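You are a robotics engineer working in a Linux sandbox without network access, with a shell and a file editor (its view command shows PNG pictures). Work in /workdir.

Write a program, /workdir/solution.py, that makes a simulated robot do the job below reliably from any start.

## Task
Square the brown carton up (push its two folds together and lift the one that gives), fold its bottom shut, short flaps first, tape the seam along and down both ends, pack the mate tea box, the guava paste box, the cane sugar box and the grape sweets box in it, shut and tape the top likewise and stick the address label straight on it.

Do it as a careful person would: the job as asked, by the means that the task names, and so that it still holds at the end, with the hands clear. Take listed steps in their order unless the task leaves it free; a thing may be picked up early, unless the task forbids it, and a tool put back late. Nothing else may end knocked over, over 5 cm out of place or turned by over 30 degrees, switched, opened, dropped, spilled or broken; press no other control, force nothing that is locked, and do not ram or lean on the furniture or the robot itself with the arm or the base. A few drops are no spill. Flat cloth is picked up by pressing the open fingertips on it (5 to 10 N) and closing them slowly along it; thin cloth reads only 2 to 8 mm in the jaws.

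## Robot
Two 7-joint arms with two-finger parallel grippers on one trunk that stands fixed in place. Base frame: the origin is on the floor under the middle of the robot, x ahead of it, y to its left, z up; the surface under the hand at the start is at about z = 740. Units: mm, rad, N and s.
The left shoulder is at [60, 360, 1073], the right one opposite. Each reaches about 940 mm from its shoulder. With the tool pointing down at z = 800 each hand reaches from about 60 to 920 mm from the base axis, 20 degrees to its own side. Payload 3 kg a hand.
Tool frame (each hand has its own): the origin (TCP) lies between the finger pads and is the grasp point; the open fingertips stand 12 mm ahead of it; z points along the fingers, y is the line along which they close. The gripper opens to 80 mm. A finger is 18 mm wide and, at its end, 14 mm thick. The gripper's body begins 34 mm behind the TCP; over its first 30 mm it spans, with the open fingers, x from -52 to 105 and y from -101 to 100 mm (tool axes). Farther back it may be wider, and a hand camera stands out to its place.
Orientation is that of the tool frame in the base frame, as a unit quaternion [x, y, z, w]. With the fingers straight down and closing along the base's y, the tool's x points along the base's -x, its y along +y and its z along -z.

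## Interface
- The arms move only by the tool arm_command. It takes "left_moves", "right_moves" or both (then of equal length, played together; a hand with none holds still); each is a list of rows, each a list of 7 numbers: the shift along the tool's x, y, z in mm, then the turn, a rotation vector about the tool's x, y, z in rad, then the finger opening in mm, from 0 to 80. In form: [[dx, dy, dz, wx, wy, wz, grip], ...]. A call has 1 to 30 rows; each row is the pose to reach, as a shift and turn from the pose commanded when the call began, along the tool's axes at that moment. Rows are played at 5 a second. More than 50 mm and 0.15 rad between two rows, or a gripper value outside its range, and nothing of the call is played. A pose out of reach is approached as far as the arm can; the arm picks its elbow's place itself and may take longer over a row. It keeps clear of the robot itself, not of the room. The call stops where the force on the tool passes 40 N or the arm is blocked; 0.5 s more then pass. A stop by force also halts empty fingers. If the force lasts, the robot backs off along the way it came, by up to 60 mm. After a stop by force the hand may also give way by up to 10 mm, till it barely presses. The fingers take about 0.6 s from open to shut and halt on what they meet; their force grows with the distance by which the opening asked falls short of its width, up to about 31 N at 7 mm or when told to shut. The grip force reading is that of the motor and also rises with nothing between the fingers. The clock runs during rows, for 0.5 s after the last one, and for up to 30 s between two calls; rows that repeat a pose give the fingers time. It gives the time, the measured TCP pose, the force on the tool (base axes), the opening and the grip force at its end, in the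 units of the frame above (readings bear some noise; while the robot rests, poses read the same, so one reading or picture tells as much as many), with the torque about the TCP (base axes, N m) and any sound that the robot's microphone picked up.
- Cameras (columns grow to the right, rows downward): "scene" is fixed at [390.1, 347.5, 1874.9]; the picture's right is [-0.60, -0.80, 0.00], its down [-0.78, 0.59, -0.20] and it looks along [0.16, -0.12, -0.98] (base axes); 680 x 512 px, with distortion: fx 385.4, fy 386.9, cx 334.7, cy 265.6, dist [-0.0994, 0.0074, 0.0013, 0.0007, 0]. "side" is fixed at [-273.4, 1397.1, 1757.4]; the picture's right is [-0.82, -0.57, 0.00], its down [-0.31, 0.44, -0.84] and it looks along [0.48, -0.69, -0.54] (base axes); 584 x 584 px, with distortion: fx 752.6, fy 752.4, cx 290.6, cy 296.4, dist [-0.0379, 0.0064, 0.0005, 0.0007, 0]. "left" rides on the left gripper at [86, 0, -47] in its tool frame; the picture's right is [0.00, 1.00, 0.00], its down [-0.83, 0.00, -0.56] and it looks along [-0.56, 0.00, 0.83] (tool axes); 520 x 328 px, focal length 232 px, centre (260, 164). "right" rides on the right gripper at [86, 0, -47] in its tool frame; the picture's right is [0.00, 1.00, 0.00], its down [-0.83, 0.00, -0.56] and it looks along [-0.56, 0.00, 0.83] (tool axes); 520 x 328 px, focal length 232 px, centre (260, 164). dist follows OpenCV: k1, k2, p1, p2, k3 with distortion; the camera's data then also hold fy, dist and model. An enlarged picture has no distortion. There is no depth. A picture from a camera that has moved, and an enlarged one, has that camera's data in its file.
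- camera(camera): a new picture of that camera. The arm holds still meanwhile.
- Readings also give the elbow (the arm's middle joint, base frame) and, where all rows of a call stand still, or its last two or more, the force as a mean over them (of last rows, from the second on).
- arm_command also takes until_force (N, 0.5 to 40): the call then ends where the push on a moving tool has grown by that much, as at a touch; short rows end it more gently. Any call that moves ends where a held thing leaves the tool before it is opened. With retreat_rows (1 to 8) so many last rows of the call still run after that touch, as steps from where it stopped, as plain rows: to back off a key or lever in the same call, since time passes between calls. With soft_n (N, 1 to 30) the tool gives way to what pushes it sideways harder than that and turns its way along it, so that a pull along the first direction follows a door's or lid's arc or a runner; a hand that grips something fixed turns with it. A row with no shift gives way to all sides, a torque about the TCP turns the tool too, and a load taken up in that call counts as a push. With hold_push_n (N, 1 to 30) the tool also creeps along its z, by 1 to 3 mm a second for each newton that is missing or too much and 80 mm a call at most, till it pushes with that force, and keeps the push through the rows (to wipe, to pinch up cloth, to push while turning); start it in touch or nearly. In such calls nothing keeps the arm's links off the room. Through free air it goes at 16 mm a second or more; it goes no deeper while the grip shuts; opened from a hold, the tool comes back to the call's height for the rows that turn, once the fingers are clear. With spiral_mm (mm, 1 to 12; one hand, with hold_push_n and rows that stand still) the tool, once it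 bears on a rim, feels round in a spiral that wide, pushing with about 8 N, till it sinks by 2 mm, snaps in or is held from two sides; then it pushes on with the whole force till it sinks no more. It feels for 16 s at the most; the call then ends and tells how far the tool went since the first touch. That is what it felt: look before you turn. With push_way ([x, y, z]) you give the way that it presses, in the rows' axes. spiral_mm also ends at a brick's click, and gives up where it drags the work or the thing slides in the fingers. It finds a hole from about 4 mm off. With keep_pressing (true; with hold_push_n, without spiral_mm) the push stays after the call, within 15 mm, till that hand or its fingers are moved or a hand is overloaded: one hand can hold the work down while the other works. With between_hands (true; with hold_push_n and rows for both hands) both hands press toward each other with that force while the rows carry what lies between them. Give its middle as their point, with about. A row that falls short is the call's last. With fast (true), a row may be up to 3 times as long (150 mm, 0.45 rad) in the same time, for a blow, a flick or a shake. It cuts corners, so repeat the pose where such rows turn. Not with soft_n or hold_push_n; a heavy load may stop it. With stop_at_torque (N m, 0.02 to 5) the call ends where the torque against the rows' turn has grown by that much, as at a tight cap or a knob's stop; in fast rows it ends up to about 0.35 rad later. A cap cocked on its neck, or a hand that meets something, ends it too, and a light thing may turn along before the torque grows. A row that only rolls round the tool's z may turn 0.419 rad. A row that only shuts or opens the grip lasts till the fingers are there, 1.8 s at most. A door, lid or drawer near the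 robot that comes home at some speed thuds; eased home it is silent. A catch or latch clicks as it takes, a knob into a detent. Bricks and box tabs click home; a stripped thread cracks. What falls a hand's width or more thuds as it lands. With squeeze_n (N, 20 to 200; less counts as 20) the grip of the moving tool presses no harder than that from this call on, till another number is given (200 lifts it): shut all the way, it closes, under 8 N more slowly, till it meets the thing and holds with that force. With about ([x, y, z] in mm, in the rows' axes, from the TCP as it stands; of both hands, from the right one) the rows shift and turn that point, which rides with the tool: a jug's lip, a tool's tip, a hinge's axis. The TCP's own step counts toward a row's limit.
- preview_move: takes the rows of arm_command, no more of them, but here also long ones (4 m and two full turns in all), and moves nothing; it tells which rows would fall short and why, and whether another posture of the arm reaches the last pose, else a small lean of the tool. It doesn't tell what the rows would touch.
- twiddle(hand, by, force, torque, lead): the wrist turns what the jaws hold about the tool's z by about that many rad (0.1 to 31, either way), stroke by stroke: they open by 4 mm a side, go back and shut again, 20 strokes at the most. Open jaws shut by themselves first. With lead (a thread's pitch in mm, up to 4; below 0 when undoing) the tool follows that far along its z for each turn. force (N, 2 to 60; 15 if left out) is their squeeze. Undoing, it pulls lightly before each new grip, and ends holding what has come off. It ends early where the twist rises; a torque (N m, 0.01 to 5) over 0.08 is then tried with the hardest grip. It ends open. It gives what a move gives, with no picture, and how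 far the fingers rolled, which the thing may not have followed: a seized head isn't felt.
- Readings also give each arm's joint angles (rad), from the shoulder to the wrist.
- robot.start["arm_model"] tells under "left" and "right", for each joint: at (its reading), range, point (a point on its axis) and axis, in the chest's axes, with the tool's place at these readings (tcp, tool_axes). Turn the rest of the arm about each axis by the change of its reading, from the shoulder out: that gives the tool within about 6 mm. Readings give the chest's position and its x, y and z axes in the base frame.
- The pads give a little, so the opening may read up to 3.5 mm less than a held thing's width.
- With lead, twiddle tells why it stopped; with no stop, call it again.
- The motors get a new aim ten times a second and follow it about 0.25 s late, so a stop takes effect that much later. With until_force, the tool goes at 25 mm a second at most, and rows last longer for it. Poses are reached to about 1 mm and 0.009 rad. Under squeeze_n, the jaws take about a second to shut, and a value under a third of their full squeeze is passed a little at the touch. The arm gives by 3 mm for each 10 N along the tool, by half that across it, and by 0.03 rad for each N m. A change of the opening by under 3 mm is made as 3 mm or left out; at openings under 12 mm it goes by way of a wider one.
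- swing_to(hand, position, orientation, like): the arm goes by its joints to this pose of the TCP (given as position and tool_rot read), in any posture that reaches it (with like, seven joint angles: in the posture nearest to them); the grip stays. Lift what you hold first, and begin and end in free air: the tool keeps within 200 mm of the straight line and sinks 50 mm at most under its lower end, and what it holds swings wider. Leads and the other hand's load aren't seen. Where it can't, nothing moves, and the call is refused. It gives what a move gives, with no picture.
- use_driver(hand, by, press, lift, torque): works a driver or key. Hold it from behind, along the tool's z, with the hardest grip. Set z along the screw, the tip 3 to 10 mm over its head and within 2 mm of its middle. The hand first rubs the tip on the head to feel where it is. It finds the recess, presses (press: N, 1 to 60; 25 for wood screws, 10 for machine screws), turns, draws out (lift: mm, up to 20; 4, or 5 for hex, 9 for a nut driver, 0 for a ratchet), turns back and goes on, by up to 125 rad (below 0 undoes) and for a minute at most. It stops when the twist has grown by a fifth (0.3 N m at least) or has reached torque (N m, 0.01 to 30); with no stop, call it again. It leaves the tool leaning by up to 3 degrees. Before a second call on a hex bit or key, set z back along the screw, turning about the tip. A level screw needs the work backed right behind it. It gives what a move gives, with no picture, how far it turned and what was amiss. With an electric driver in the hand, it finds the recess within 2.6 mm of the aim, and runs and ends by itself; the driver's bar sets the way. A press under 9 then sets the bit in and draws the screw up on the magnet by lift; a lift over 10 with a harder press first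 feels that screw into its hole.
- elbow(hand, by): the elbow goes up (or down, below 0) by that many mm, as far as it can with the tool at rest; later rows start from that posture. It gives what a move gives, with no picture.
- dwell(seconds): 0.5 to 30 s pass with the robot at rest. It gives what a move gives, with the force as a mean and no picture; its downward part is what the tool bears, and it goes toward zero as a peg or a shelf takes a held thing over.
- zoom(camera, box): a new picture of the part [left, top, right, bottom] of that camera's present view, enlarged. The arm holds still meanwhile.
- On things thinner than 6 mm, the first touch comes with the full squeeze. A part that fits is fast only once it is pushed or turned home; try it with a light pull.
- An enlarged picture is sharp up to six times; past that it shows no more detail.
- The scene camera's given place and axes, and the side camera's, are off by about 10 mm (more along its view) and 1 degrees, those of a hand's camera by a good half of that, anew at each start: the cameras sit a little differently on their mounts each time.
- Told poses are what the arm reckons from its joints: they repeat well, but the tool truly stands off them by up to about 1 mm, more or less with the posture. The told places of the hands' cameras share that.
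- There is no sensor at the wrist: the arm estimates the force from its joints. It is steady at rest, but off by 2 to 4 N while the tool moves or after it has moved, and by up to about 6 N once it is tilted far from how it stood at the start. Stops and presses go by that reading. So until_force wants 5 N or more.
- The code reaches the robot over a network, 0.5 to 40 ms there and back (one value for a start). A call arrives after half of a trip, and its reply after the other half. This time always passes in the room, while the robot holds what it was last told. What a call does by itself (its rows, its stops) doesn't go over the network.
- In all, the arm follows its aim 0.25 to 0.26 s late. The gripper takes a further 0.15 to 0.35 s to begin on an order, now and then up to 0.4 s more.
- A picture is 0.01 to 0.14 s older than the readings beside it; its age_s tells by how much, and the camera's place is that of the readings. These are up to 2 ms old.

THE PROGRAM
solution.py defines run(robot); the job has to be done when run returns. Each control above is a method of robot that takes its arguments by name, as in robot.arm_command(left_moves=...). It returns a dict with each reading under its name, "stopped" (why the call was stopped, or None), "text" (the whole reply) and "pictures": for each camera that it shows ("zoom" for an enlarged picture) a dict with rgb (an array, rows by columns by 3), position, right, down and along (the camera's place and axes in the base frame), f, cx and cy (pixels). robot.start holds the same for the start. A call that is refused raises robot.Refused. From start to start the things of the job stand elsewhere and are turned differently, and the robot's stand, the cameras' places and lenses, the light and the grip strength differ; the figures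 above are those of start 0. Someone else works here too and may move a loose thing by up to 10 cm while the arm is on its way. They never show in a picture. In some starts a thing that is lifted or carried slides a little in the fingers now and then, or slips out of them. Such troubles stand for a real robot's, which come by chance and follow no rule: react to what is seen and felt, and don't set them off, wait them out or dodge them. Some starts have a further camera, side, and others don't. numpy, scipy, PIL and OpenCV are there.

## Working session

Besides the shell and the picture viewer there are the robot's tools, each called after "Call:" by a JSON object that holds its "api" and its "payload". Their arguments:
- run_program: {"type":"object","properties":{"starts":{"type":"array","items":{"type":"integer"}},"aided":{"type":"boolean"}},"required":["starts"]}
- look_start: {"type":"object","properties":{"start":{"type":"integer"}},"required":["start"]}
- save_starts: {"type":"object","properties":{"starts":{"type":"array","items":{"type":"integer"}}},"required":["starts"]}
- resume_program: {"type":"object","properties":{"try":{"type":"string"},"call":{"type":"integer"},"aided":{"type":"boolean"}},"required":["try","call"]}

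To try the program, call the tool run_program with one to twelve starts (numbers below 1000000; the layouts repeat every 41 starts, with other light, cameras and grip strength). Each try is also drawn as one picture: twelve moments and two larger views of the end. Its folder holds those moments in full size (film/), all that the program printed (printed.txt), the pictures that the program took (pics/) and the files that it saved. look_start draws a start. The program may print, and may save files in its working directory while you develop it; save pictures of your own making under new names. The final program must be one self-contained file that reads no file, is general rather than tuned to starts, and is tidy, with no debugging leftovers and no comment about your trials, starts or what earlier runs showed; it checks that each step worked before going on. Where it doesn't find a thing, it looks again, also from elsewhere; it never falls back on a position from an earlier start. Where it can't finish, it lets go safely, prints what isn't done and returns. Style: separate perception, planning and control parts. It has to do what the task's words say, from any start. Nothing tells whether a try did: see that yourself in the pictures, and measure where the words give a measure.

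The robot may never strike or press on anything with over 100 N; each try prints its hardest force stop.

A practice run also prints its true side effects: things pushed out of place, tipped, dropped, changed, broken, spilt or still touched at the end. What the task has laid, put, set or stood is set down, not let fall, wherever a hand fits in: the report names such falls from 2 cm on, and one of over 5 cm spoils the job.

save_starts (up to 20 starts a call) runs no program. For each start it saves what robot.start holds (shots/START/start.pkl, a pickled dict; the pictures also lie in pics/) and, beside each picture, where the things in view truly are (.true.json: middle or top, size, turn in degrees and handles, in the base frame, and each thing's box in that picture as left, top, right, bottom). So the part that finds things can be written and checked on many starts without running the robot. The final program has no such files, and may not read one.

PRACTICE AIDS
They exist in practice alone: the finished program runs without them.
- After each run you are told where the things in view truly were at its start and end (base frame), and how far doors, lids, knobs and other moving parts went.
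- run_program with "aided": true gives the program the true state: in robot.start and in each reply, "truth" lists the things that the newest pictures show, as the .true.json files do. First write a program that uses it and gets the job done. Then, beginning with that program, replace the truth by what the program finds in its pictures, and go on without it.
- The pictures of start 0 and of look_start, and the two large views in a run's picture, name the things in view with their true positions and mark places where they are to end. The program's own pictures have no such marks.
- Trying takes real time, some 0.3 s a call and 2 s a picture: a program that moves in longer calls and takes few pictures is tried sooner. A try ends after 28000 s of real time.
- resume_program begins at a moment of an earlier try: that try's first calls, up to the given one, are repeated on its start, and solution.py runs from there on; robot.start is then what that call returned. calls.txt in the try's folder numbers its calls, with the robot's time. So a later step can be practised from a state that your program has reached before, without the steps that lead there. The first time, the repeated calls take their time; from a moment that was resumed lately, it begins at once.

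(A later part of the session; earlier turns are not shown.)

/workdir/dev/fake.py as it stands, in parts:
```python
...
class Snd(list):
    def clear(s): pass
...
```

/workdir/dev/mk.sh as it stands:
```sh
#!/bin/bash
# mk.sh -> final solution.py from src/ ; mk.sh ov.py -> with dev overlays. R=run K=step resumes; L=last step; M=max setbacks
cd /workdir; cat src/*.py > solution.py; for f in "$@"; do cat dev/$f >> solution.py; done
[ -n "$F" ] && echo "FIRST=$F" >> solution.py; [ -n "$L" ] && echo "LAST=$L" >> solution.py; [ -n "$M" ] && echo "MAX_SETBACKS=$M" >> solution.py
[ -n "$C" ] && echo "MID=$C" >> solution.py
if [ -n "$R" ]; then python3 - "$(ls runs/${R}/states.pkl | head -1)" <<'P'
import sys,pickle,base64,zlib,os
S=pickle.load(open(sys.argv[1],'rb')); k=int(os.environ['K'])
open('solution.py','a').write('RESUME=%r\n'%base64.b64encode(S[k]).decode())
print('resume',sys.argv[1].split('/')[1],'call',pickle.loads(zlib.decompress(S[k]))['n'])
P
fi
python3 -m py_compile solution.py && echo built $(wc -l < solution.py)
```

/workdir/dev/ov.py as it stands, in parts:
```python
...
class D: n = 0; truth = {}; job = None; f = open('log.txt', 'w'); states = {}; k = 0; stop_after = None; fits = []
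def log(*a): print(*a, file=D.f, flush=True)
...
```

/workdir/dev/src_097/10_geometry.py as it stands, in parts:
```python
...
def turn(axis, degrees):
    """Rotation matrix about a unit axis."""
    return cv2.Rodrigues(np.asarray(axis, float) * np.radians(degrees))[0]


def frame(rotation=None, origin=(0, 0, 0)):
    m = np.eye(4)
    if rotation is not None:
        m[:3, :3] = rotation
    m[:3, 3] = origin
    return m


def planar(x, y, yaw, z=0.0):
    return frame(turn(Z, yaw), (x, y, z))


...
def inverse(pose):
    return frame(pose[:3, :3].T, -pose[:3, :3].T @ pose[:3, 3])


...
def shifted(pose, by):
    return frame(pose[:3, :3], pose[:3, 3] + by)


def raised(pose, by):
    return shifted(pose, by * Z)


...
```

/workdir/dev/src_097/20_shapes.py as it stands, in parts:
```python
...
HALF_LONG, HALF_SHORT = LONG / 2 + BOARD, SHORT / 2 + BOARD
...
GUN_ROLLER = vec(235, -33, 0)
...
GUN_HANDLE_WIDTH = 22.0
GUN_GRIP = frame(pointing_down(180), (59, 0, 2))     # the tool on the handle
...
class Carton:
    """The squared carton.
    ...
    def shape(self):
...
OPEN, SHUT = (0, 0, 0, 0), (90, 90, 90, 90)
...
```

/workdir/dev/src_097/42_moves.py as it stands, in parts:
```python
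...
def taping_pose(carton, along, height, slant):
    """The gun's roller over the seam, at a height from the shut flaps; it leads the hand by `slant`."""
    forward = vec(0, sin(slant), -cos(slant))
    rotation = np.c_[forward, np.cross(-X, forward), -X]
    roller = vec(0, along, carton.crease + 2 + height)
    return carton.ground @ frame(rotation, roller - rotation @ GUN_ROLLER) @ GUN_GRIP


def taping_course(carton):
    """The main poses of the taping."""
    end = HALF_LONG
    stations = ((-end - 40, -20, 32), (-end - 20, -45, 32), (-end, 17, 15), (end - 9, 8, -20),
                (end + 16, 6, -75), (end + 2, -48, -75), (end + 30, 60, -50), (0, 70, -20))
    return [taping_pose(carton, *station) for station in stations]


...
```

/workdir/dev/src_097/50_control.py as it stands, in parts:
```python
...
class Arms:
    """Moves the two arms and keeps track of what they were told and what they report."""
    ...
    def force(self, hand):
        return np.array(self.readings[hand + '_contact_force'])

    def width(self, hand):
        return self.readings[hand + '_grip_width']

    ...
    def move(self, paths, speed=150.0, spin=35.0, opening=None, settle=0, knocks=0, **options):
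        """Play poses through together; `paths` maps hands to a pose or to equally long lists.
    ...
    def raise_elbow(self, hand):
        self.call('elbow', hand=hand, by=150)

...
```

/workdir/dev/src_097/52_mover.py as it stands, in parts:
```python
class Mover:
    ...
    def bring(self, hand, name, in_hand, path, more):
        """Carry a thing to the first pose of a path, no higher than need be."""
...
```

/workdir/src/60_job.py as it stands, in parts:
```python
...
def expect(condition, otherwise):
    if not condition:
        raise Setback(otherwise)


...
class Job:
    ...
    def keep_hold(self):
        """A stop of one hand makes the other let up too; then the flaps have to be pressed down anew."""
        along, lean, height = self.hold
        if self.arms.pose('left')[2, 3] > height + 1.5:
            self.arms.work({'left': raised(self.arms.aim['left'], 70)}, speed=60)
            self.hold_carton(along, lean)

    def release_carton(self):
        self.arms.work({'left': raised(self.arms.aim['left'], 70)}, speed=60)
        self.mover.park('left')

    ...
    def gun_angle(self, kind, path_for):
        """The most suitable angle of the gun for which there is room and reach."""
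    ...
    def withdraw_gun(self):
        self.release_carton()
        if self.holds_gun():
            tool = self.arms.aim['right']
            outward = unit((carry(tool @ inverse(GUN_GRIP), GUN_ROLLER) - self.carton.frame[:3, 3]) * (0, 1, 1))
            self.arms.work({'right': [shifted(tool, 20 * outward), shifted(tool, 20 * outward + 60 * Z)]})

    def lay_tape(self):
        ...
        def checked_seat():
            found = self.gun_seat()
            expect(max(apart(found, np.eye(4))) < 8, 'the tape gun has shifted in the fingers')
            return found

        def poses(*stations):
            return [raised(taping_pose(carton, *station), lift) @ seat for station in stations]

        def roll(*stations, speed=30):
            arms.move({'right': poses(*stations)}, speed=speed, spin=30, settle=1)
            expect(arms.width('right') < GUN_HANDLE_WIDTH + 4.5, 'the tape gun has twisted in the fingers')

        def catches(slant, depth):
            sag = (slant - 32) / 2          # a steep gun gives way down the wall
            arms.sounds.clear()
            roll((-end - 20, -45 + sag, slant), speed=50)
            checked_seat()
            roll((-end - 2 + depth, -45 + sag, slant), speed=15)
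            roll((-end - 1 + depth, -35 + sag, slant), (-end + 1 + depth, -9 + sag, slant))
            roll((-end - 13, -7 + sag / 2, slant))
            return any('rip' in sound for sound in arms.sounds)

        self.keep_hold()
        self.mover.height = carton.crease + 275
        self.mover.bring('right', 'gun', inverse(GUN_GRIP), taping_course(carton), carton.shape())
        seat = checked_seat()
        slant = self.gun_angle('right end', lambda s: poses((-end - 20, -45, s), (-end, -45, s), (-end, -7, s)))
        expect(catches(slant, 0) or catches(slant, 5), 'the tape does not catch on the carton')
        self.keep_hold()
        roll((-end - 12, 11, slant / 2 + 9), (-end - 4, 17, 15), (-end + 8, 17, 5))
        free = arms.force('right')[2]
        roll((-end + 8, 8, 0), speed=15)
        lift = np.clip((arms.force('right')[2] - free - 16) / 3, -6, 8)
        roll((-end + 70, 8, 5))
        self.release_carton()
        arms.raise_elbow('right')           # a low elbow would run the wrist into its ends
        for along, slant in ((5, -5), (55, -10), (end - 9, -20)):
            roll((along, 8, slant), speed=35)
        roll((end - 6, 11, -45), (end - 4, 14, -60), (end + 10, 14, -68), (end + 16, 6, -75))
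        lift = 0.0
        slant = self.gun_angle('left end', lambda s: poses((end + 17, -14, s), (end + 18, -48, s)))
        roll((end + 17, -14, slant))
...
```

Call:
{"api": "resume_program", "payload": {"try": "101_start1024", "call": 439, "aided": true}}

```text
start 1024: the program ran to its end; ended at 699 s after 24 calls; force stops 0; side effects: parcel back top is still touched; parcel front top is still touched; parcel gun is still touched; picture: runs/102_start1024/film.png
truly, at the start (base frame, mm): brown carton middle [725.0, 105.0, 742.0], turned -90.0 degrees; mate tea box middle [672.0, 318.0, 759.0], turned 41.0 degrees; brown carton inside top [670.0, 105.0, 818.0], turned -90.0 degrees; guava paste box middle [687.0, 416.0, 757.0], turned 1.0 degrees; cane sugar box middle [794.0, 282.0, 755.0], turned 112.0 degrees; grape sweets box middle [824.0, 442.0, 756.0], turned -100.0 degrees; address label middle [644.0, -431.0, 815.0], turned -100.0 degrees; brown carton back bottom flap middle [626.0, -45.0, 751.0], turned to 0.0 degrees (shut 90.0, open 0.0); brown carton back wall middle [725.0, -45.0, 751.0], turned to 178.0 degrees (shut 90.0, open 0.0); red tape gun middle [783.0, -218.0, 769.0], turned 5.0 degrees; table football ball middle [709.0, 539.0, 763.0], turned -172.0 degrees; small wooden dish middle [711.0, 544.0, 754.0], turned -86.0 degrees; label feeder middle [669.0, -435.0, 777.0], turned -100.0 degrees; brown carton left bottom flap middle [630.0, 140.0, 748.0], turned to 0.0 degrees (shut 90.0, open 0.0); brown carton back top flap middle [824.0, -45.0, 751.0], turned to 0.0 degrees (shut 90.0, open 0.0); brown carton front bottom flap middle [626.0, 105.0, 742.0], turned to 0.0 degrees (shut 90.0, open 0.0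)
truly, at the end (base frame, mm): brown carton middle [713.0, 20.0, 802.0], turned -90.0 degrees; mate tea box middle [633.0, -55.0, 766.0], turned 180.0 degrees; grape sweets box middle [628.0, 15.0, 825.0], turned 1.0 degrees; address label middle [644.0, -431.0, 815.0], turned -100.0 degrees; brown carton left top flap middle [637.0, 92.0, 857.0], turned to 93.5 degrees (shut 90.0, open 0.0); brown carton front top flap middle [675.0, 20.0, 863.0], turned to 90.3 degrees (shut 90.0, open 0.0); brown carton back top flap middle [598.0, 15.0, 863.0], turned to 90.3 degrees (shut 90.0, open 0.0); red tape gun middle [641.0, -244.0, 860.0], turned 91.0 degrees; brown carton left wall middle [635.0, 130.0, 802.0], turned to 88.2 degrees (shut 90.0, open 0.0); brown carton back wall middle [559.0, 15.0, 802.0], turned to 91.8 degrees (shut 90.0, open 0.0); brown carton right top flap middle [636.0, -56.0, 859.0], turned to 90.1 degrees (shut 90.0, open 0.0); brown carton right wall middle [637.0, -94.0, 802.0], turned to 88.2 degrees (shut 90.0, open 0.0); label feeder middle [669.0, -435.0, 777.0], turned -100.0 degrees
truly, parts that move: brown carton back bottom flap turns from 90 (shut) to 0 (open) degrees: 0 at the start, 0 to 0 on the way, 0 at the end; brown carton back wall turns from 90 (shut) to 0 (open) degrees: 178 at the start, 91.8 to 178 on the way, 91.8 at the end; brown carton left bottom flap turns from 90 (shut) to 0 (open) degrees: 0 at the start, 0 to 89.8 on the way, 89.7 at the end; brown carton back top flap turns from 90 (shut) to 0 (open) degrees: 0 at the start, 0 to 90.3 on the way, 90.3 at the end; brown carton front bottom flap turns from 90 (shut) to 0 (open) degrees: 0 at the start, 0 to 90.1 on the way, 90 at the end; brown carton right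 top flap turns from 90 (shut) to 0 (open) degrees: 90.1 at the start, 90.1 to 90.1 on the way, 90.1 at the end; brown carton left top flap turns from 90 (shut) to 0 (open) degrees: 93.5 at the start, 93.5 to 93.5 on the way, 93.5 at the end; brown carton front top flap turns from 90 (shut) to 0 (open) degrees: 47.3 at the start, 47.3 to 90.3 on the way, 90.3 at the end
```

```bash
cd /workdir; sed -E 's/\| C\[([^]]*)\] (y-?[0-9]+) t-?[0-9]+ w[0-9]+//; s/ q\[[^]]*\]//; s/ (bb|fb|lb|rb|bt|ft|lt|rt)=[0-9]+//g; s/_run_module_as_main.//' runs/102_start1024/log.txt | cut -c1-260
```

```text
#440 665s roll R[ 636 -273  914] F[-0.4  4.3 -4.5] w22   GUN droop 0 dx 3 dz 3 f21
      ((-133.6, -36, 51),) 0 0 0 {'centre': [641.0, -255.0, 877.0], 'yaw': 90.0, 'tilt': 90, 'foot_top_z': [732.0, 1022.0], 'handles': [[641.0, -317.0, 949.0]]}
#441 667s roll R[ 636 -257  914] F[ 0.  -1.  -4.5] w24   GUN droop -0 dx 4 dz 3 f21 heard: rip
      ((-115.6, -36, 51),) 0 0 0 {'centre': [641.0, -243.0, 875.0], 'yaw': 91.0, 'tilt': 90, 'foot_top_z': [721.0, 1028.0], 'handles': [[642.0, -296.0, 954.0]]}
#442 668s roll R[ 636 -273  914] F[-1.7  4.7 -3.5] w22   GUN droop -1 dx 5 dz 3 f21
      ((-133.6, -36, 51),) 0 0 0 {'centre': [640.0, -254.0, 875.0], 'yaw': 91.0, 'tilt': 90, 'foot_top_z': [729.0, 1021.0], 'handles': [[642.0, -315.0, 948.0]]}
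#443 669s roll R[ 632 -273  914] F[-1.8  3.8 -4.1] w22   GUN droop -1 dx 4 dz 3 f21
      ((-133.6, -36, 51),) -4 0 0 {'centre': [636.0, -254.0, 876.0], 'yaw': 91.0, 'tilt': 90, 'foot_top_z': [730.0, 1022.0], 'handles': [[638.0, -315.0, 949.0]]}
#444 671s roll R[ 632 -258  914] F[-1.2 -2.6 -5.6] w24   GUN droop -1 dx 6 dz 3 f21
      ((-115.6, -36, 51),) -4 0 0 {'centre': [637.0, -243.0, 873.0], 'yaw': 91.0, 'tilt': 90, 'foot_top_z': [719.0, 1027.0], 'handles': [[638.0, -295.0, 952.0]]}
#445 672s roll R[ 632 -273  914] F[ 0.1  3.6 -4. ] w22   GUN droop -1 dx 6 dz 4 f21
      ((-133.6, -36, 51),) -4 0 0 {'centre': [637.0, -252.0, 875.0], 'yaw': 92.0, 'tilt': 90, 'foot_top_z': [729.0, 1021.0], 'handles': [[639.0, -313.0, 948.0]]}
#446 673s roll R[ 639 -272  914] F[-0.3  3.1 -5.1] w22   GUN droop -1 dx 6 dz 4 f21
      ((-133.6, -36, 51),) 4 0 0 {'centre': [644.0, -252.0, 874.0], 'yaw': 92.0, 'tilt': 90, 'foot_top_z': [728.0, 1020.0], 'handles': [[646.0, -313.0, 947.0]]}
#447 675s roll R[ 640 -257  914] F[-0.2 -0.6 -3.6] w24   GUN droop -1 dx 8 dz 3 f21 heard: snap, rip
      ((-115.6, -36, 51),) 4 0 0 {'centre': [644.0, -241.0, 871.0], 'yaw': 92.0, 'tilt': 89, 'foot_top_z': [716.0, 1026.0], 'handles': [[646.0, -292.0, 951.0]]}
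#448 677s roll R[ 640 -272  914] F[ 0.7  4.2 -4.4] w22   GUN droop -2 dx 9 dz 4 f20
      ((-133.6, -36, 51),) 4 0 0 {'centre': [644.0, -250.0, 873.0], 'yaw': 92.0, 'tilt': 89, 'foot_top_z': [726.0, 1019.0], 'handles': [[647.0, -310.0, 946.0]]}
#449 678s roll R[ 634 -272  915] F[ 0.5  3.9 -4.6] w22   GUN droop -1 dx 9 dz 3 f22
      ((-133.6, -36, 51),) 0 3 0 {'centre': [638.0, -250.0, 873.0], 'yaw': 92.0, 'tilt': 87, 'foot_top_z': [726.0, 1021.0], 'handles': [[641.0, -311.0, 946.0]]}
#450 680s roll R[ 634 -258  914] F[-0.9 -1.9 -4.1] w25   GUN droop -1 dx 11 dz 3 f20 heard: snap, rip, snap, rip
      ((-115.6, -36, 51),) 0 3 0 {'centre': [638.0, -241.0, 869.0], 'yaw': 92.0, 'tilt': 87, 'foot_top_z': [712.0, 1026.0], 'handles': [[641.0, -291.0, 950.0]]}
#451 681s roll R[ 634 -272  914] F[-0.5  3.8 -3.5] w22   GUN droop -1 dx 12 dz 4 f21
      ((-133.6, -36, 51),) 0 3 0 {'centre': [638.0, -249.0, 871.0], 'yaw': 92.0, 'tilt': 87, 'foot_top_z': [722.0, 1019.0], 'handles': [[641.0, -308.0, 945.0]]}
#452 682s roll R[ 637 -272  914] F[-1.8  3.2 -6.3] w22   GUN droop -0 dx 12 dz 3 f21
      ((-133.6, -36, 51),) 0 -3 0 {'centre': [643.0, -248.0, 871.0], 'yaw': 92.0, 'tilt': 92, 'foot_top_z': [723.0, 1019.0], 'handles': [[643.0, -308.0, 945.0]]}
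#453 684s roll R[ 638 -257  914] F[-1.5 -2.6 -3.2] w25   GUN droop -1 dx 13 dz 4 f21 heard: snap, rip, snap, rip
      ((-115.6, -36, 51),) 0 -3 0 {'centre': [644.0, -239.0, 867.0], 'yaw': 91.0, 'tilt': 92, 'foot_top_z': [709.0, 1024.0], 'handles': [[644.0, -287.0, 949.0]]}
#454 685s roll R[ 638 -272  914] F[-0.2  4.1 -4.8] w23   GUN droop -1 dx 14 dz 4 f21
      ((-133.6, -36, 51),) 0 -3 0 {'centre': [643.0, -247.0, 868.0], 'yaw': 92.0, 'tilt': 92, 'foot_top_z': [719.0, 1018.0], 'handles': [[644.0, -306.0, 943.0]]}
#455 686s roll R[ 627 -273  914] F[-1.1  1.2 -5. ] w23   GUN droop -1 dx 15 dz 4 f21 heard: snap, rip
      ((-133.6, -36, 51),) 0 0 3 {'centre': [634.0, -248.0, 868.0], 'yaw': 88.0, 'tilt': 91, 'foot_top_z': [719.0, 1017.0], 'handles': [[631.0, -306.0, 943.0]]}
#456 688s roll R[ 627 -257  914] F[ 0.6 -1.4 -3.4] w25   GUN droop -1 dx 17 dz 3 f21 heard: snap, rip
      ((-115.6, -36, 51),) 0 0 3 {'centre': [634.0, -238.0, 864.0], 'yaw': 87.0, 'tilt': 91, 'foot_top_z': [706.0, 1022.0], 'handles': [[631.0, -285.0, 947.0]]}
#457 690s roll R[ 627 -272  914] F[-1.   4.9 -4.9] w23   GUN droop -1 dx 17 dz 4 f21
      ((-133.6, -36, 51),) 0 0 3 {'centre': [634.0, -246.0, 866.0], 'yaw': 88.0, 'tilt': 91, 'foot_top_z': [715.0, 1017.0], 'handles': [[631.0, -303.0, 942.0]]}
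#458 691s roll R[ 645 -273  914] F[ 1.4  1.9 -3.3] w23   GUN droop -1 dx 18 dz 3 f21
      ((-133.6, -36, 51),) 0 0 -3 {'centre': [647.0, -246.0, 866.0], 'yaw': 95.0, 'tilt': 88, 'foot_top_z': [716.0, 1016.0], 'handles': [[653.0, -303.0, 942.0]]}
#459 693s roll R[ 645 -257  914] F[-0.6 -1.9 -4. ] w26   GUN droop -1 dx 20 dz 3 f21 heard: snap, rip, snap, rip
      ((-115.6, -36, 51),) 0 0 -3 {'centre': [647.0, -236.0, 862.0], 'yaw': 96.0, 'tilt': 88, 'foot_top_z': [702.0, 1021.0], 'handles': [[653.0, -282.0, 945.0]]}
#460 694s roll R[ 645 -272  914] F[-0.3  3.4 -3.9] w24   GUN droop -1 dx 21 dz 3 f21
      ((-133.6, -36, 51),) 0 0 -3 {'centre': [647.0, -245.0, 863.0], 'yaw': 95.0, 'tilt': 88, 'foot_top_z': [711.0, 1015.0], 'handles': [[653.0, -300.0, 940.0]]}
#461 695s roll R[ 636 -273  915] F[-0.5  3.2 -5.1] w23   GUN droop -1 dx 21 dz 4 f21
      ((-133.6, -36, 51),) 0 0 0 {'centre': [641.0, -245.0, 864.0], 'yaw': 91.0, 'tilt': 90, 'foot_top_z': [713.0, 1015.0], 'handles': [[642.0, -301.0, 941.0]]}
#462 697s roll R[ 636 -256  914] F[-1.4 -1.8 -3.4] w26   GUN droop -1 dx 23 dz 4 f22 heard: rip
      ((-115.6, -36, 51),) 0 0 0 {'centre': [641.0, -235.0, 859.0], 'yaw': 91.0, 'tilt': 90, 'foot_top_z': [700.0, 1018.0], 'handles': [[642.0, -279.0, 943.0]]}
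#463 698s roll R[ 636 -272  914] F[ 0.7  3.5 -5. ] w24   GUN droop -1 dx 24 dz 4 f21
      ((-133.6, -36, 51),) 0 0 0 {'centre': [641.0, -244.0, 860.0], 'yaw': 91.0, 'tilt': 90, 'foot_top_z': [708.0, 1013.0], 'handles': [[642.0, -297.0, 939.0]]}
```

```bash
cd /workdir && cat > dev/x1.py <<'E'

def run(robot):
    arms = Arms(robot); arms.opening['right'] = 0; D.n = 444
    fr = planar(635.5, 18.4, 0.4); fr[2, 3] = 802.3
    carton = Carton(fr, flaps=SHUT); end = HALF_LONG
    def roll(*st, speed=30, dx=0, rx=0, ry=0, say=False):
        def pose(s):
            g = taping_pose(carton, *s) @ inverse(GUN_GRIP)
            g = g @ frame(origin=GUN_ROLLER) @ frame(turn(X, rx) @ turn(Y, ry)) @ frame(origin=-GUN_ROLLER)
            return shifted(g @ GUN_GRIP, (dx, 0, 0))
        arms.move({'right': [pose(s) for s in st]}, speed=speed, spin=30, settle=1)
        g = D.truth['red tape gun']
        if say: log('     ', st, 'dx', dx, rx, ry, g['centre'], g['yaw'], g['tilt'], g['handles'])
    for i, dx in enumerate((0, -3, 0, 3, -8, 6, -12, 10, -16, 0)):
        y = -end + 8 + 35 * (i % 2)
        roll((y, 22, 2), dx=dx)
        roll((y, 9.3, 2), speed=15, dx=dx)
        roll((y + 30, 9.3, 2), dx=dx, say=True)
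        roll((y + 30, 22, 2), dx=dx)
E
dev/mk.sh ov.py x1.py
```

```text
built 2610
```

Call:
{"api": "resume_program", "payload": {"try": "099_start1024", "call": 444, "aided": true}}

```text
start 1024: the program ran to its end; ended at 745 s after 40 calls; force stops 0; side effects: parcel back top is still touched; parcel front top is still touched; parcel gun is still touched; picture: runs/103_start1024/film.png
truly, at the start (base frame, mm): brown carton middle [725.0, 105.0, 742.0], turned -90.0 degrees; mate tea box middle [672.0, 318.0, 759.0], turned 41.0 degrees; brown carton inside top [670.0, 105.0, 818.0], turned -90.0 degrees; guava paste box middle [687.0, 416.0, 757.0], turned 1.0 degrees; cane sugar box middle [794.0, 282.0, 755.0], turned 112.0 degrees; grape sweets box middle [824.0, 442.0, 756.0], turned -100.0 degrees; address label middle [644.0, -431.0, 815.0], turned -100.0 degrees; brown carton back bottom flap middle [626.0, -45.0, 751.0], turned to 0.0 degrees (shut 90.0, open 0.0); brown carton back wall middle [725.0, -45.0, 751.0], turned to 178.0 degrees (shut 90.0, open 0.0); red tape gun middle [783.0, -218.0, 769.0], turned 5.0 degrees; table football ball middle [709.0, 539.0, 763.0], turned -172.0 degrees; small wooden dish middle [711.0, 544.0, 754.0], turned -86.0 degrees; label feeder middle [669.0, -435.0, 777.0], turned -100.0 degrees; brown carton left bottom flap middle [630.0, 140.0, 748.0], turned to 0.0 degrees (shut 90.0, open 0.0); brown carton back top flap middle [824.0, -45.0, 751.0], turned to 0.0 degrees (shut 90.0, open 0.0); brown carton front bottom flap middle [626.0, 105.0, 742.0], turned to 0.0 degrees (shut 90.0, open 0.0)
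truly, at the end (base frame, mm): brown carton middle [713.0, 21.0, 802.0], turned -90.0 degrees; mate tea box middle [633.0, -55.0, 766.0], turned 180.0 degrees; grape sweets box middle [628.0, 15.0, 825.0], turned 1.0 degrees; address label middle [644.0, -431.0, 815.0], turned -100.0 degrees; brown carton left top flap middle [637.0, 92.0, 857.0], turned to 93.5 degrees (shut 90.0, open 0.0); red tape gun middle [638.0, -78.0, 1022.0], turned 110.0 degrees; brown carton front top flap middle [675.0, 20.0, 863.0], turned to 90.5 degrees (shut 90.0, open 0.0); brown carton back top flap middle [598.0, 15.0, 863.0], turned to 90.4 degrees (shut 90.0, open 0.0); brown carton left wall middle [635.0, 130.0, 802.0], turned to 88.2 degrees (shut 90.0, open 0.0); brown carton back wall middle [559.0, 15.0, 802.0], turned to 91.8 degrees (shut 90.0, open 0.0); brown carton right top flap middle [636.0, -56.0, 858.0], turned to 91.8 degrees (shut 90.0, open 0.0); brown carton right wall middle [637.0, -94.0, 802.0], turned to 88.2 degrees (shut 90.0, open 0.0)
truly, parts that move: brown carton back bottom flap turns from 90 (shut) to 0 (open) degrees: 0 at the start, 0 to 0 on the way, 0 at the end; brown carton back wall turns from 90 (shut) to 0 (open) degrees: 178 at the start, 91.8 to 178 on the way, 91.8 at the end; brown carton left bottom flap turns from 90 (shut) to 0 (open) degrees: 0 at the start, 0 to 89.8 on the way, 89.7 at the end; brown carton back top flap turns from 90 (shut) to 0 (open) degrees: 0 at the start, 0 to 90.4 on the way, 90.4 at the end; brown carton front bottom flap turns from 90 (shut) to 0 (open) degrees: 0 at the start, 0 to 90.1 on the way, 90 at the end; brown carton right top flap turns from 90 (shut) to 0 (open) degrees: 90.1 at the start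, 90.1 to 91.8 on the way, 91.8 at the end; brown carton left top flap turns from 90 (shut) to 0 (open) degrees: 93.5 at the start, 93.5 to 93.5 on the way, 93.5 at the end; brown carton front top flap turns from 90 (shut) to 0 (open) degrees: 47.3 at the start, 47.3 to 90.5 on the way, 90.5 at the end
```

```bash
cd /workdir; sed -E 's/\| C\[([^]]*)\] (y-?[0-9]+) t-?[0-9]+ w[0-9]+//; s/ q\[[^]]*\]//; s/ (bb|fb|lb|rb|lt|rt)=[0-9]+//g; s/_run_module_as_main.//' runs/103_start1024/log.txt | cut -c1-200
```

```text
#445 678s roll R[ 634 -126 1061] F[-1.1  4.2 -5.7] w22  bt=90 ft=90  GUN droop 0 dx 5 dz 3 f21
#446 680s roll R[ 636 -127 1055] F[-1.   1.3 13. ] w22  bt=90 ft=90  GUN droop -0 dx 5 dz 3 f21
#447 682s roll R[ 636  -97 1054] F[-1.   1.9 10.8] w22  bt=90 ft=90  GUN droop -0 dx 4 dz 3 f21 heard: rip
      ((-75.6, 9.3, 2),) dx 0 0 0 [641.0, -112.0, 1014.0] 90.0 90 [[641.0, -100.0, 1109.0]]
#448 683s roll R[ 635  -96 1061] F[-0.6  3.6 -4.7] w22  bt=90 ft=90  GUN droop -1 dx 5 dz 2 f21
#449 684s roll R[ 632  -92 1061] F[-1.8  4.5 -4. ] w22  bt=90 ft=90  GUN droop -1 dx 5 dz 3 f21
#450 686s roll R[ 633  -92 1055] F[-1.2  2.5 13.3] w22  bt=90 ft=90  GUN droop -1 dx 5 dz 3 f21
#451 688s roll R[ 632  -62 1055] F[ 0.5  2.2 12.6] w22  bt=90 ft=90  GUN droop -0 dx 5 dz 2 f22 heard: rip
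      ((-40.599999999999994, 9.3, 2),) dx -3 0 0 [637.0, -77.0, 1015.0] 92.0 90 [[637.0, -65.0, 1109.0]]
#452 689s roll R[ 632  -61 1061] F[-1.1  3.9 -5.7] w22  bt=90 ft=90  GUN droop -1 dx 5 dz 3 f21
#453 692s roll R[ 635 -126 1061] F[-0.4  5.2 -5.1] w22  bt=90 ft=90  GUN droop -1 dx 5 dz 2 f20
#454 694s roll R[ 636 -126 1055] F[-2.5  1.5 12.2] w22  bt=90 ft=90  GUN droop -0 dx 5 dz 3 f22 heard: snap, rip
#455 696s roll R[ 636  -97 1055] F[-0.2  1.2 10.5] w22  bt=90 ft=90  GUN droop -0 dx 5 dz 2 f20 heard: rip
      ((-75.6, 9.3, 2),) dx 0 0 0 [640.0, -112.0, 1015.0] 91.0 90 [[640.0, -100.0, 1109.0]]
#456 697s roll R[ 635  -96 1061] F[-0.9  3.6 -4.8] w22  bt=90 ft=90  GUN droop -1 dx 5 dz 2 f21
#457 698s roll R[ 638  -91 1061] F[-0.7  4.2 -4.6] w22  bt=90 ft=90  GUN droop -1 dx 5 dz 3 f21
#458 699s roll R[ 639  -92 1055] F[-0.3  2.3 13.5] w22  bt=90 ft=90  GUN droop -0 dx 5 dz 3 f21 heard: rip
#459 701s roll R[ 638  -62 1055] F[-0.8  1.4 12.2] w22  bt=90 ft=90  GUN droop -0 dx 5 dz 3 f21 heard: rip
      ((-40.599999999999994, 9.3, 2),) dx 3 0 0 [643.0, -78.0, 1015.0] 89.0 90 [[643.0, -66.0, 1109.0]]
#460 703s roll R[ 637  -62 1061] F[-0.3  3.1 -4.8] w22  bt=90 ft=90  GUN droop -1 dx 5 dz 3 f21
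#461 706s roll R[ 627 -126 1062] F[-1.5  3.7 -5.4] w22  bt=90 ft=90  GUN droop 0 dx 5 dz 3 f21
#462 707s roll R[ 628 -127 1055] F[-1.2  1.8 12.4] w22  bt=90 ft=90  GUN droop -0 dx 5 dz 3 f21 heard: snap, rip
#463 709s roll R[ 628  -98 1055] F[-2.2  1.1 12.3] w22  bt=90 ft=90  GUN droop -0 dx 5 dz 3 f21 heard: rip
      ((-75.6, 9.3, 2),) dx -8 0 0 [633.0, -113.0, 1015.0] 95.0 90 [[633.0, -101.0, 1109.0]]
#464 710s roll R[ 626  -97 1061] F[-1.   1.7 -5.1] w22  bt=90 ft=90  GUN droop -1 dx 5 dz 3 f21
#465 712s roll R[ 641  -91 1061] F[ 0.   3.4 -5.2] w22  bt=90 ft=90  GUN droop -1 dx 5 dz 3 f21
#466 713s roll R[ 642  -92 1055] F[-2.6  2.6 10.5] w22  bt=90 ft=90  GUN droop -0 dx 5 dz 3 f21 heard: rip
#467 715s roll R[ 642  -62 1055] F[-0.8  2.6 11.3] w22  bt=90 ft=90  GUN droop -1 dx 5 dz 3 f22 heard: rip
      ((-40.599999999999994, 9.3, 2),) dx 6 0 0 [647.0, -78.0, 1015.0] 87.0 90 [[647.0, -66.0, 1109.0]]
#468 717s roll R[ 640  -61 1061] F[-0.5  3.9 -5.4] w22  bt=90 ft=90  GUN droop 0 dx 5 dz 3 f21
#469 720s roll R[ 622 -126 1062] F[-1.2  2.2 -5.5] w22  bt=90 ft=90  GUN droop -1 dx 5 dz 3 f21
#470 721s roll R[ 624 -127 1055] F[-0.6  0.  11.3] w22  bt=90 ft=90  GUN droop -0 dx 5 dz 3 f21 heard: snap, rip
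#471 723s roll R[ 624  -97 1055] F[-1.7  1.5 11.3] w22  bt=90 ft=90  GUN droop -1 dx 5 dz 3 f21 heard: rip
      ((-75.6, 9.3, 2),) dx -12 0 0 [628.0, -113.0, 1015.0] 97.0 90 [[629.0, -101.0, 1109.0]]
#472 724s roll R[ 622  -97 1062] F[-1.   2.6 -4.4] w22  bt=90 ft=90  GUN droop -1 dx 5 dz 2 f22
#473 726s roll R[ 645  -91 1061] F[-0.6  3.6 -3.8] w22  bt=90 ft=90  GUN droop -1 dx 5 dz 3 f21
#474 728s roll R[ 646  -92 1055] F[-1.   1.2 10.4] w22  bt=90 ft=90  GUN droop -1 dx 5 dz 2 f20 heard: rip
#475 730s roll R[ 646  -62 1055] F[-0.5  2.5  8.3] w22  bt=90 ft=90  GUN droop -0 dx 5 dz 2 f22 heard: rip
      ((-40.599999999999994, 9.3, 2),) dx 10 0 0 [651.0, -78.0, 1015.0] 83.0 90 [[650.0, -66.0, 1109.0]]
#476 731s roll R[ 644  -61 1062] F[-0.6  4.5 -5.2] w22  bt=90 ft=90  GUN droop 0 dx 4 dz 3 f21
#477 734s roll R[ 619 -127 1062] F[-0.6  3.7 -4.9] w22  bt=90 ft=90  GUN droop 0 dx 5 dz 3 f21
#478 736s roll R[ 620 -127 1055] F[-0.3  0.9 12.4] w22  bt=90 ft=90  GUN droop -1 dx 5 dz 2 f22
#479 738s roll R[ 620  -98 1055] F[-2.6  1.8 12.5] w22  bt=90 ft=90  GUN droop -0 dx 5 dz 3 f21 heard: snap, rip
      ((-75.6, 9.3, 2),) dx -16 0 0 [625.0, -113.0, 1014.0] 97.0 90 [[625.0, -101.0, 1109.0]]
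#480 739s roll R[ 619  -96 1062] F[-1.6  4.2 -4.8] w22  bt=90 ft=90  GUN droop -1 dx 5 dz 3 f21
#481 740s roll R[ 634  -91 1061] F[-0.7  3.2 -3.8] w22  bt=90 ft=90  GUN droop -1 dx 5 dz 3 f21
#482 742s roll R[ 635  -91 1055] F[-1.7  1.1 12.7] w22  bt=90 ft=90  GUN droop -0 dx 5 dz 3 f21 heard: rip
#483 744s roll R[ 636  -62 1055] F[-1.   1.9 11.4] w22  bt=90 ft=90  GUN droop -0 dx 5 dz 2 f21 heard: rip
      ((-40.599999999999994, 9.3, 2),) dx 0 0 0 [640.0, -78.0, 1015.0] 91.0 90 [[640.0, -66.0, 1109.0]]
#484 745s roll R[ 634  -61 1062] F[-1.8  3.6 -4.7] w22  bt=90 ft=90  GUN droop -1 dx 5 dz 2 f21
```

```bash
cd /workdir && python3 - <<'E'
exec(open('dev/ed.py').read())
s=open('src/60_job.py').read()
a=s.index("        def roll(*stations, speed=30):")
b=s.index("        self.release_carton()\n        arms.raise_elbow('right')")
new='''        def roll(*stations, speed=30):
            """Returns whether tape was heard to come off the gun."""
            arms.sounds.clear()
            arms.move({'right': poses(*stations)}, speed=speed, spin=30, settle=1)
            expect(arms.width('right') < GUN_HANDLE_WIDTH + 4.5, 'the tape gun has twisted in the fingers')
            return any('rip' in sound for sound in arms.sounds)

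        def catches(slant, depth):
            sag = (slant - 32) / 2          # a steep gun gives way down the wall
            roll((-end - 20, -45 + sag, slant), speed=50)
            checked_seat()
            return any([roll((-end - 2 + depth, -45 + sag, slant), speed=15),
                        roll((-end - 1 + depth, -35 + sag, slant), (-end + 1 + depth, -9 + sag, slant)),
                        roll((-end - 13, -7 + sag / 2, slant))])

        def runs_on(*approach):
            nonlocal lift
            roll(*approach, (-end + 8, 17, 5))
            free = arms.force('right')[2]
            roll((-end + 8, 8, 0), speed=15)
            lift = np.clip(lift + (arms.force('right')[2] - free - 16) / 3, -6, 8)
            return roll((-end + 70, 8, 5))

        self.keep_hold()
        self.mover.height = carton.crease + 275
        self.mover.bring('right', 'gun', inverse(GUN_GRIP), taping_course(carton), carton.shape())
        seat = checked_seat()
        slant = self.gun_angle('right end', lambda s: poses((-end - 20, -45, s), (-end, -45, s), (-end, -7, s)))
        expect(catches(slant, 0) or catches(slant, 5), 'the tape does not catch on the carton')
        self.keep_hold()
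        expect(runs_on((-end - 12, 11, slant / 2 + 9), (-end - 4, 17, 15))
               or runs_on((-end + 70, 22, 5), (-end + 8, 22, 5)), 'the tape does not run on over the top')
'''
open('src/60_job.py','w').write(s[:a]+new+s[b:])
E
grep -n "sounds" src/*.py; sed -n '/def lay_tape/,/# ---- the boxes/p' src/60_job.py
cat > dev/x1.py <<'E'

def run(robot):
    arms = Arms(robot); arms.opening['right'] = 0; D.n = 446
    fr = planar(635.5, 18.4, 0.4); fr[2, 3] = 802.3
    carton = Carton(fr, flaps=SHUT); end = HALF_LONG
    def roll(*st, speed=30):
        arms.move({'right': [raised(taping_pose(carton, *s), 1.3) for s in st]}, speed=speed, spin=30, settle=1); log('     ', st)
    arms.aim['right'] = raised(taping_pose(carton, -end + 70, 8, 5), 1.3)
    roll((-end + 70, 22, 5), (-end + 8, 22, 5), (-end + 8, 17, 5))
    roll((-end + 8, 8, 0), speed=15)
    roll((-end + 70, 8, 5))
    roll((5, 8, -5))
E
dev/mk.sh ov.py x1.py
```

```text
src/50_control.py:12:        self.sounds = []
src/50_control.py:20:        self.sounds += [line for line in reply['text'].splitlines() if line.startswith('heard')]
src/60_job.py:472:            arms.sounds.clear()
src/60_job.py:475:            return any('rip' in sound for sound in arms.sounds)
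    def lay_tape(self):
        """One strip: up the right end, along the seam and down the left end."""
        arms, carton, end = self.arms, self.carton, HALF_LONG
        lift = 0.0

        def checked_seat():
            found = self.gun_seat()
            expect(max(apart(found, np.eye(4))) < 8, 'the tape gun has shifted in the fingers')
            return found

        def poses(*stations):
            return [raised(taping_pose(carton, *station), lift) @ seat for station in stations]

        def roll(*stations, speed=30):
            """Returns whether tape was heard to come off the gun."""
            arms.sounds.clear()
            arms.move({'right': poses(*stations)}, speed=speed, spin=30, settle=1)
            expect(arms.width('right') < GUN_HANDLE_WIDTH + 4.5, 'the tape gun has twisted in the fingers')
            return any('rip' in sound for sound in arms.sounds)

        def catches(slant, depth):
            sag = (slant - 32) / 2          # a steep gun gives way down the wall
            roll((-end - 20, -45 + sag, slant), speed=50)
            checked_seat()
            return any([roll((-end - 2 + depth, -45 + sag, slant), speed=15),
                        roll((-end - 1 + depth, -35 + sag, slant), (-end + 1 + depth, -9 + sag, slant)),
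                        roll((-end - 13, -7 + sag / 2, slant))])

        def runs_on(*approach):
            nonlocal lift
            roll(*approach, (-end + 8, 17, 5))
            free = arms.force('right')[2]
            roll((-end + 8, 8, 0), speed=15)
            lift = np.clip(lift + (arms.force('right')[2] - free - 16) / 3, -6, 8)
            return roll((-end + 70, 8, 5))

        self.keep_hold()
        self.mover.height = carton.crease + 275
        self.mover.bring('right', 'gun', inverse(GUN_GRIP), taping_course(carton), carton.shape())
        seat = checked_seat()
        slant = self.gun_angle('right end', lambda s: poses((-end - 20, -45, s), (-end, -45, s), (-end, -7, s)))
        expect(catches(slant, 0) or catches(slant, 5), 'the tape does not catch on the carton')
        self.keep_hold()
        expect(runs_on((-end - 12, 11, slant / 2 + 9), (-end - 4, 17, 15))
               or runs_on((-end + 70, 22, 5), (-end + 8, 22, 5)), 'the tape does not run on over the top')
        self.release_carton()
        arms.raise_elbow('right')           # a low elbow would run the wrist into its ends
        for along, slant in ((5, -5), (55, -10), (end - 9, -20)):
            roll((along, 8, slant), speed=35)
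        roll((end - 6, 11, -45), (end - 4, 14, -60), (end + 10, 14, -68), (end + 16, 6, -75))
        lift = 0.0
        slant = self.gun_angle('left end', lambda s: poses((end + 17, -14, s), (end + 18, -48, s)))
        roll((end + 17, -14, slant))
        self.hold_carton(0, 0)
        checked_seat()
        roll((end + 2, -14, slant), speed=15)
        roll((end + 2, -48, slant))
        roll((end + 18, -48, slant + 3))
        self.release_carton()
        roll((end + 30, -30, -60), (end + 30, 60, -50), (0, 70, -20), speed=80)

    # ---- the boxes
built 2609
```

Call:
{"api": "resume_program", "payload": {"try": "099_start1024", "call": 446, "aided": true}}

```text
start 1024: the program crashed; ended at 692 s after 4 calls; force stops 0; side effects: parcel back top is still touched; parcel front top is still touched; parcel gun is still touched; picture: runs/104_start1024/film.png
truly, at the start (base frame, mm): brown carton middle [725.0, 105.0, 742.0], turned -90.0 degrees; mate tea box middle [672.0, 318.0, 759.0], turned 41.0 degrees; brown carton inside top [670.0, 105.0, 818.0], turned -90.0 degrees; guava paste box middle [687.0, 416.0, 757.0], turned 1.0 degrees; cane sugar box middle [794.0, 282.0, 755.0], turned 112.0 degrees; grape sweets box middle [824.0, 442.0, 756.0], turned -100.0 degrees; address label middle [644.0, -431.0, 815.0], turned -100.0 degrees; brown carton back bottom flap middle [626.0, -45.0, 751.0], turned to 0.0 degrees (shut 90.0, open 0.0); brown carton back wall middle [725.0, -45.0, 751.0], turned to 178.0 degrees (shut 90.0, open 0.0); red tape gun middle [783.0, -218.0, 769.0], turned 5.0 degrees; table football ball middle [709.0, 539.0, 763.0], turned -172.0 degrees; small wooden dish middle [711.0, 544.0, 754.0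], turned -86.0 degrees; label feeder middle [669.0, -435.0, 777.0], turned -100.0 degrees; brown carton left bottom flap middle [630.0, 140.0, 748.0], turned to 0.0 degrees (shut 90.0, open 0.0); brown carton back top flap middle [824.0, -45.0, 751.0], turned to 0.0 degrees (shut 90.0, open 0.0); brown carton front bottom flap middle [626.0, 105.0, 742.0], turned to 0.0 degrees (shut 90.0, open 0.0)
truly, at the end (base frame, mm): brown carton middle [713.0, 21.0, 802.0], turned -90.0 degrees; address label middle [644.0, -431.0, 815.0], turned -100.0 degrees; brown carton left top flap middle [637.0, 92.0, 855.0], turned to 96.8 degrees (shut 90.0, open 0.0); red tape gun middle [643.0, -48.0, 1017.0], turned 20.0 degrees; brown carton front top flap middle [675.0, 20.0, 863.0], turned to 90.6 degrees (shut 90.0, open 0.0); brown carton back top flap middle [598.0, 15.0, 863.0], turned to 90.4 degrees (shut 90.0, open 0.0); brown carton left wall middle [635.0, 130.0, 802.0], turned to 88.2 degrees (shut 90.0, open 0.0); brown carton right top flap middle [636.0, -56.0, 857.0], turned to 93.1 degrees (shut 90.0, open 0.0); brown carton right wall middle [637.0, -94.0, 802.0], turned to 88.2 degrees (shut 90.0, open 0.0)
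truly, parts that move: brown carton back bottom flap turns from 90 (shut) to 0 (open) degrees: 0 at the start, 0 to 0 on the way, 0 at the end; brown carton back wall turns from 90 (shut) to 0 (open) degrees: 178 at the start, 91.8 to 178 on the way, 91.8 at the end; brown carton left bottom flap turns from 90 (shut) to 0 (open) degrees: 0 at the start, 0 to 0 on the way, 0 at the end; brown carton back top flap turns from 90 (shut) to 0 (open) degrees: 0 at the start, 0 to 90.5 on the way, 90.4 at the end; brown carton front bottom flap turns from 90 (shut) to 0 (open) degrees: 0 at the start, 0 to 0 on the way, 0 at the end; brown carton left top flap turns from 90 (shut) to 0 (open) degrees: 96 at the start, 96 to 96.8 on the way, 96.8 at the end; brown carton front top flap turns from 90 (shut) to 0 (open) degrees: 90.6 at the start, 90.5 to 90.6 on the way, 90.6 at the end; brown carton left wall turns from 90 (shut) to 0 (open) degrees: 88.2 at the start, 88.2 to 88.2 on the way, 88.2 at the end
Traceback (most recent call last):
  File "solution.py", line 2609, in run
    roll((5, 8, -5))
    ~~~~^^^^^^^^^^^^
  File "solution.py", line 2604, in roll
    arms.move({'right': [raised(taping_pose(carton, *s), 1.3) for s in st]}, speed=speed, spin=30, settle=1); log('     ', st)
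    ~~~~~~~~~^^^^^^^^^^^^^^^^^^^^^^^^^^^^^^^^^^^^^^^^^^^^^^^^^^^^^^^^^^^^^^^^^^^^^^^^^^^^^^^^^^^^^^^^^^^^^^^
  File "solution.py", line 2496, in mv
    r = _mv(s, paths, *a, **k)
  File "solution.py", line 1533, in move
    raise Setback(stopped) if stopped else Shortfall(f'the {short[0]} hand fell short of its aim')
<run_path>.Shortfall: the right hand fell short of its aim
```

```bash
cd /workdir; sed -E 's/\| C\[([^]]*)\] (y-?[0-9]+) t-?[0-9]+ w[0-9]+//; s/ q\[[^]]*\]//; s/ (bb|fb|lb|rb|lt|rt)=[0-9]+//g; s/_run_module_as_main.//' runs/104_start1024/log.txt | cut -c1-200
```

```text
#447 685s roll R[ 633 -135 1055] F[-0.8  4.1 -3.6] w22  bt=90 ft=90  GUN droop -0 dx 5 dz 3 f21
      ((-43.599999999999994, 22, 5), (-105.6, 22, 5), (-105.6, 17, 5))
#448 687s roll R[ 635 -120 1056] F[-0.7  2.3 13.9] w22  bt=90 ft=91  GUN droop 0 dx 5 dz 3 f21
      ((-105.6, 8, 0),)
#449 690s roll R[ 635  -74 1052] F[-1.2  1.9  8.6] w22  bt=90 ft=91  GUN droop -0 dx 5 dz 3 f21
      ((-43.599999999999994, 8, 5),)
#450 692s roll R[ 635  -32 1056] F[-0.3  2.2 11.5] w22  bt=90 ft=91  GUN droop -0 dx 6 dz 3 f21 right hand out of reach, approached as far as the arm can: row 9 (row 9: the arm would meet the other ar
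```

```bash
cd /workdir && cat > dev/x1.py <<'E'

def run(robot):
    arms = Arms(robot); arms.opening['right'] = 0; D.n = 446
    fr = planar(635.5, 18.4, 0.4); fr[2, 3] = 802.3
    carton = Carton(fr, flaps=SHUT); end = HALF_LONG
    def roll(*st, speed=30, dx=0, rx=0, ry=0):
        def pose(s):
            g = raised(taping_pose(carton, *s), 1.3) @ inverse(GUN_GRIP)
            g = g @ frame(origin=GUN_ROLLER) @ frame(turn(X, rx) @ turn(Y, ry)) @ frame(origin=-GUN_ROLLER)
            return shifted(g @ GUN_GRIP, (dx, 0, 0))
        arms.sounds.clear()
        arms.move({'right': [pose(s) for s in st]}, speed=speed, spin=30, settle=1)
        g = D.truth['red tape gun']
        log('     ', st[-1], 'dx', dx, rx, ry, g['centre'], g['yaw'], g['tilt'], g['handles'], D.truth['brown carton front top flap']['now'], D.truth['brown carton back top flap']['now'])
        return any('rip' in s for s in arms.sounds)
    arms.aim['right'] = raised(taping_pose(carton, -end + 70, 8, 5), 1.3)
    y = -end + 70
    for k, s0, s1, h, L in TESTS:
        roll((y, 22, 5), (-end + 8, 22, s0), **k)
        roll((-end + 8, h, s0), speed=15, **k)
        y = -end + 8 + L
        if roll((y, h, s1), **k): log('WORKED', k, s0, s1, h, L)
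E
echo "TESTS=[({},2,2,8,30),({},0,0,5,30),({'dx':-3},0,5,8,62),({'ry':-1.5},0,5,8,62),({},0,5,8,62),({'ry':1.5},0,5,8,62),({},0,5,8,62)]" >> dev/x1.py
dev/mk.sh ov.py x1.py
```

```text
built 2620
```

Call:
{"api": "resume_program", "payload": {"try": "099_start1024", "call": 446, "aided": true}}

```text
start 1024: the program ran to its end; ended at 728 s after 21 calls; force stops 0; side effects: parcel back top is still touched; parcel front top is still touched; parcel gun is still touched; picture: runs/105_start1024/film.png
truly, at the start (base frame, mm): brown carton middle [725.0, 105.0, 742.0], turned -90.0 degrees; mate tea box middle [672.0, 318.0, 759.0], turned 41.0 degrees; brown carton inside top [670.0, 105.0, 818.0], turned -90.0 degrees; guava paste box middle [687.0, 416.0, 757.0], turned 1.0 degrees; cane sugar box middle [794.0, 282.0, 755.0], turned 112.0 degrees; grape sweets box middle [824.0, 442.0, 756.0], turned -100.0 degrees; address label middle [644.0, -431.0, 815.0], turned -100.0 degrees; brown carton back bottom flap middle [626.0, -45.0, 751.0], turned to 0.0 degrees (shut 90.0, open 0.0); brown carton back wall middle [725.0, -45.0, 751.0], turned to 178.0 degrees (shut 90.0, open 0.0); red tape gun middle [783.0, -218.0, 769.0], turned 5.0 degrees; table football ball middle [709.0, 539.0, 763.0], turned -172.0 degrees; small wooden dish middle [711.0, 544.0, 754.0], turned -86.0 degrees; label feeder middle [669.0, -435.0, 777.0], turned -100.0 degrees; brown carton left bottom flap middle [630.0, 140.0, 748.0], turned to 0.0 degrees (shut 90.0, open 0.0); brown carton back top flap middle [824.0, -45.0, 751.0], turned to 0.0 degrees (shut 90.0, open 0.0); brown carton front bottom flap middle [626.0, 105.0, 742.0], turned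 to 0.0 degrees (shut 90.0, open 0.0)
truly, at the end (base frame, mm): brown carton middle [713.0, 21.0, 802.0], turned -90.0 degrees; address label middle [644.0, -431.0, 815.0], turned -100.0 degrees; brown carton left top flap middle [637.0, 92.0, 855.0], turned to 96.8 degrees (shut 90.0, open 0.0); red tape gun middle [642.0, -87.0, 1011.0], turned 67.0 degrees; brown carton front top flap middle [675.0, 20.0, 863.0], turned to 90.6 degrees (shut 90.0, open 0.0); brown carton back top flap middle [598.0, 15.0, 863.0], turned to 90.6 degrees (shut 90.0, open 0.0); brown carton left wall middle [635.0, 130.0, 802.0], turned to 88.2 degrees (shut 90.0, open 0.0); brown carton back wall middle [559.0, 15.0, 802.0], turned to 91.8 degrees (shut 90.0, open 0.0); brown carton right top flap middle [636.0, -56.0, 855.0], turned to 96.5 degrees (shut 90.0, open 0.0); brown carton right wall middle [637.0, -94.0, 802.0], turned to 88.2 degrees (shut 90.0, open 0.0)
truly, parts that move: brown carton back bottom flap turns from 90 (shut) to 0 (open) degrees: 0 at the start, 0 to 0 on the way, 0 at the end; brown carton back wall turns from 90 (shut) to 0 (open) degrees: 178 at the start, 91.8 to 178 on the way, 91.8 at the end; brown carton left bottom flap turns from 90 (shut) to 0 (open) degrees: 0 at the start, 0 to 0 on the way, 0 at the end; brown carton back top flap turns from 90 (shut) to 0 (open) degrees: 0 at the start, 0 to 90.6 on the way, 90.6 at the end; brown carton front bottom flap turns from 90 (shut) to 0 (open) degrees: 0 at the start, 0 to 0 on the way, 0 at the end; brown carton left top flap turns from 90 (shut) to 0 (open) degrees: 96 at the start, 96 to 97.8 on the way, 96.8 at the end; brown carton front top flap turns from 90 (shut) to 0 (open)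 degrees: 90.6 at the start, 90.5 to 90.6 on the way, 90.6 at the end; brown carton left wall turns from 90 (shut) to 0 (open) degrees: 88.2 at the start, 88.2 to 88.2 on the way, 88.2 at the end
```

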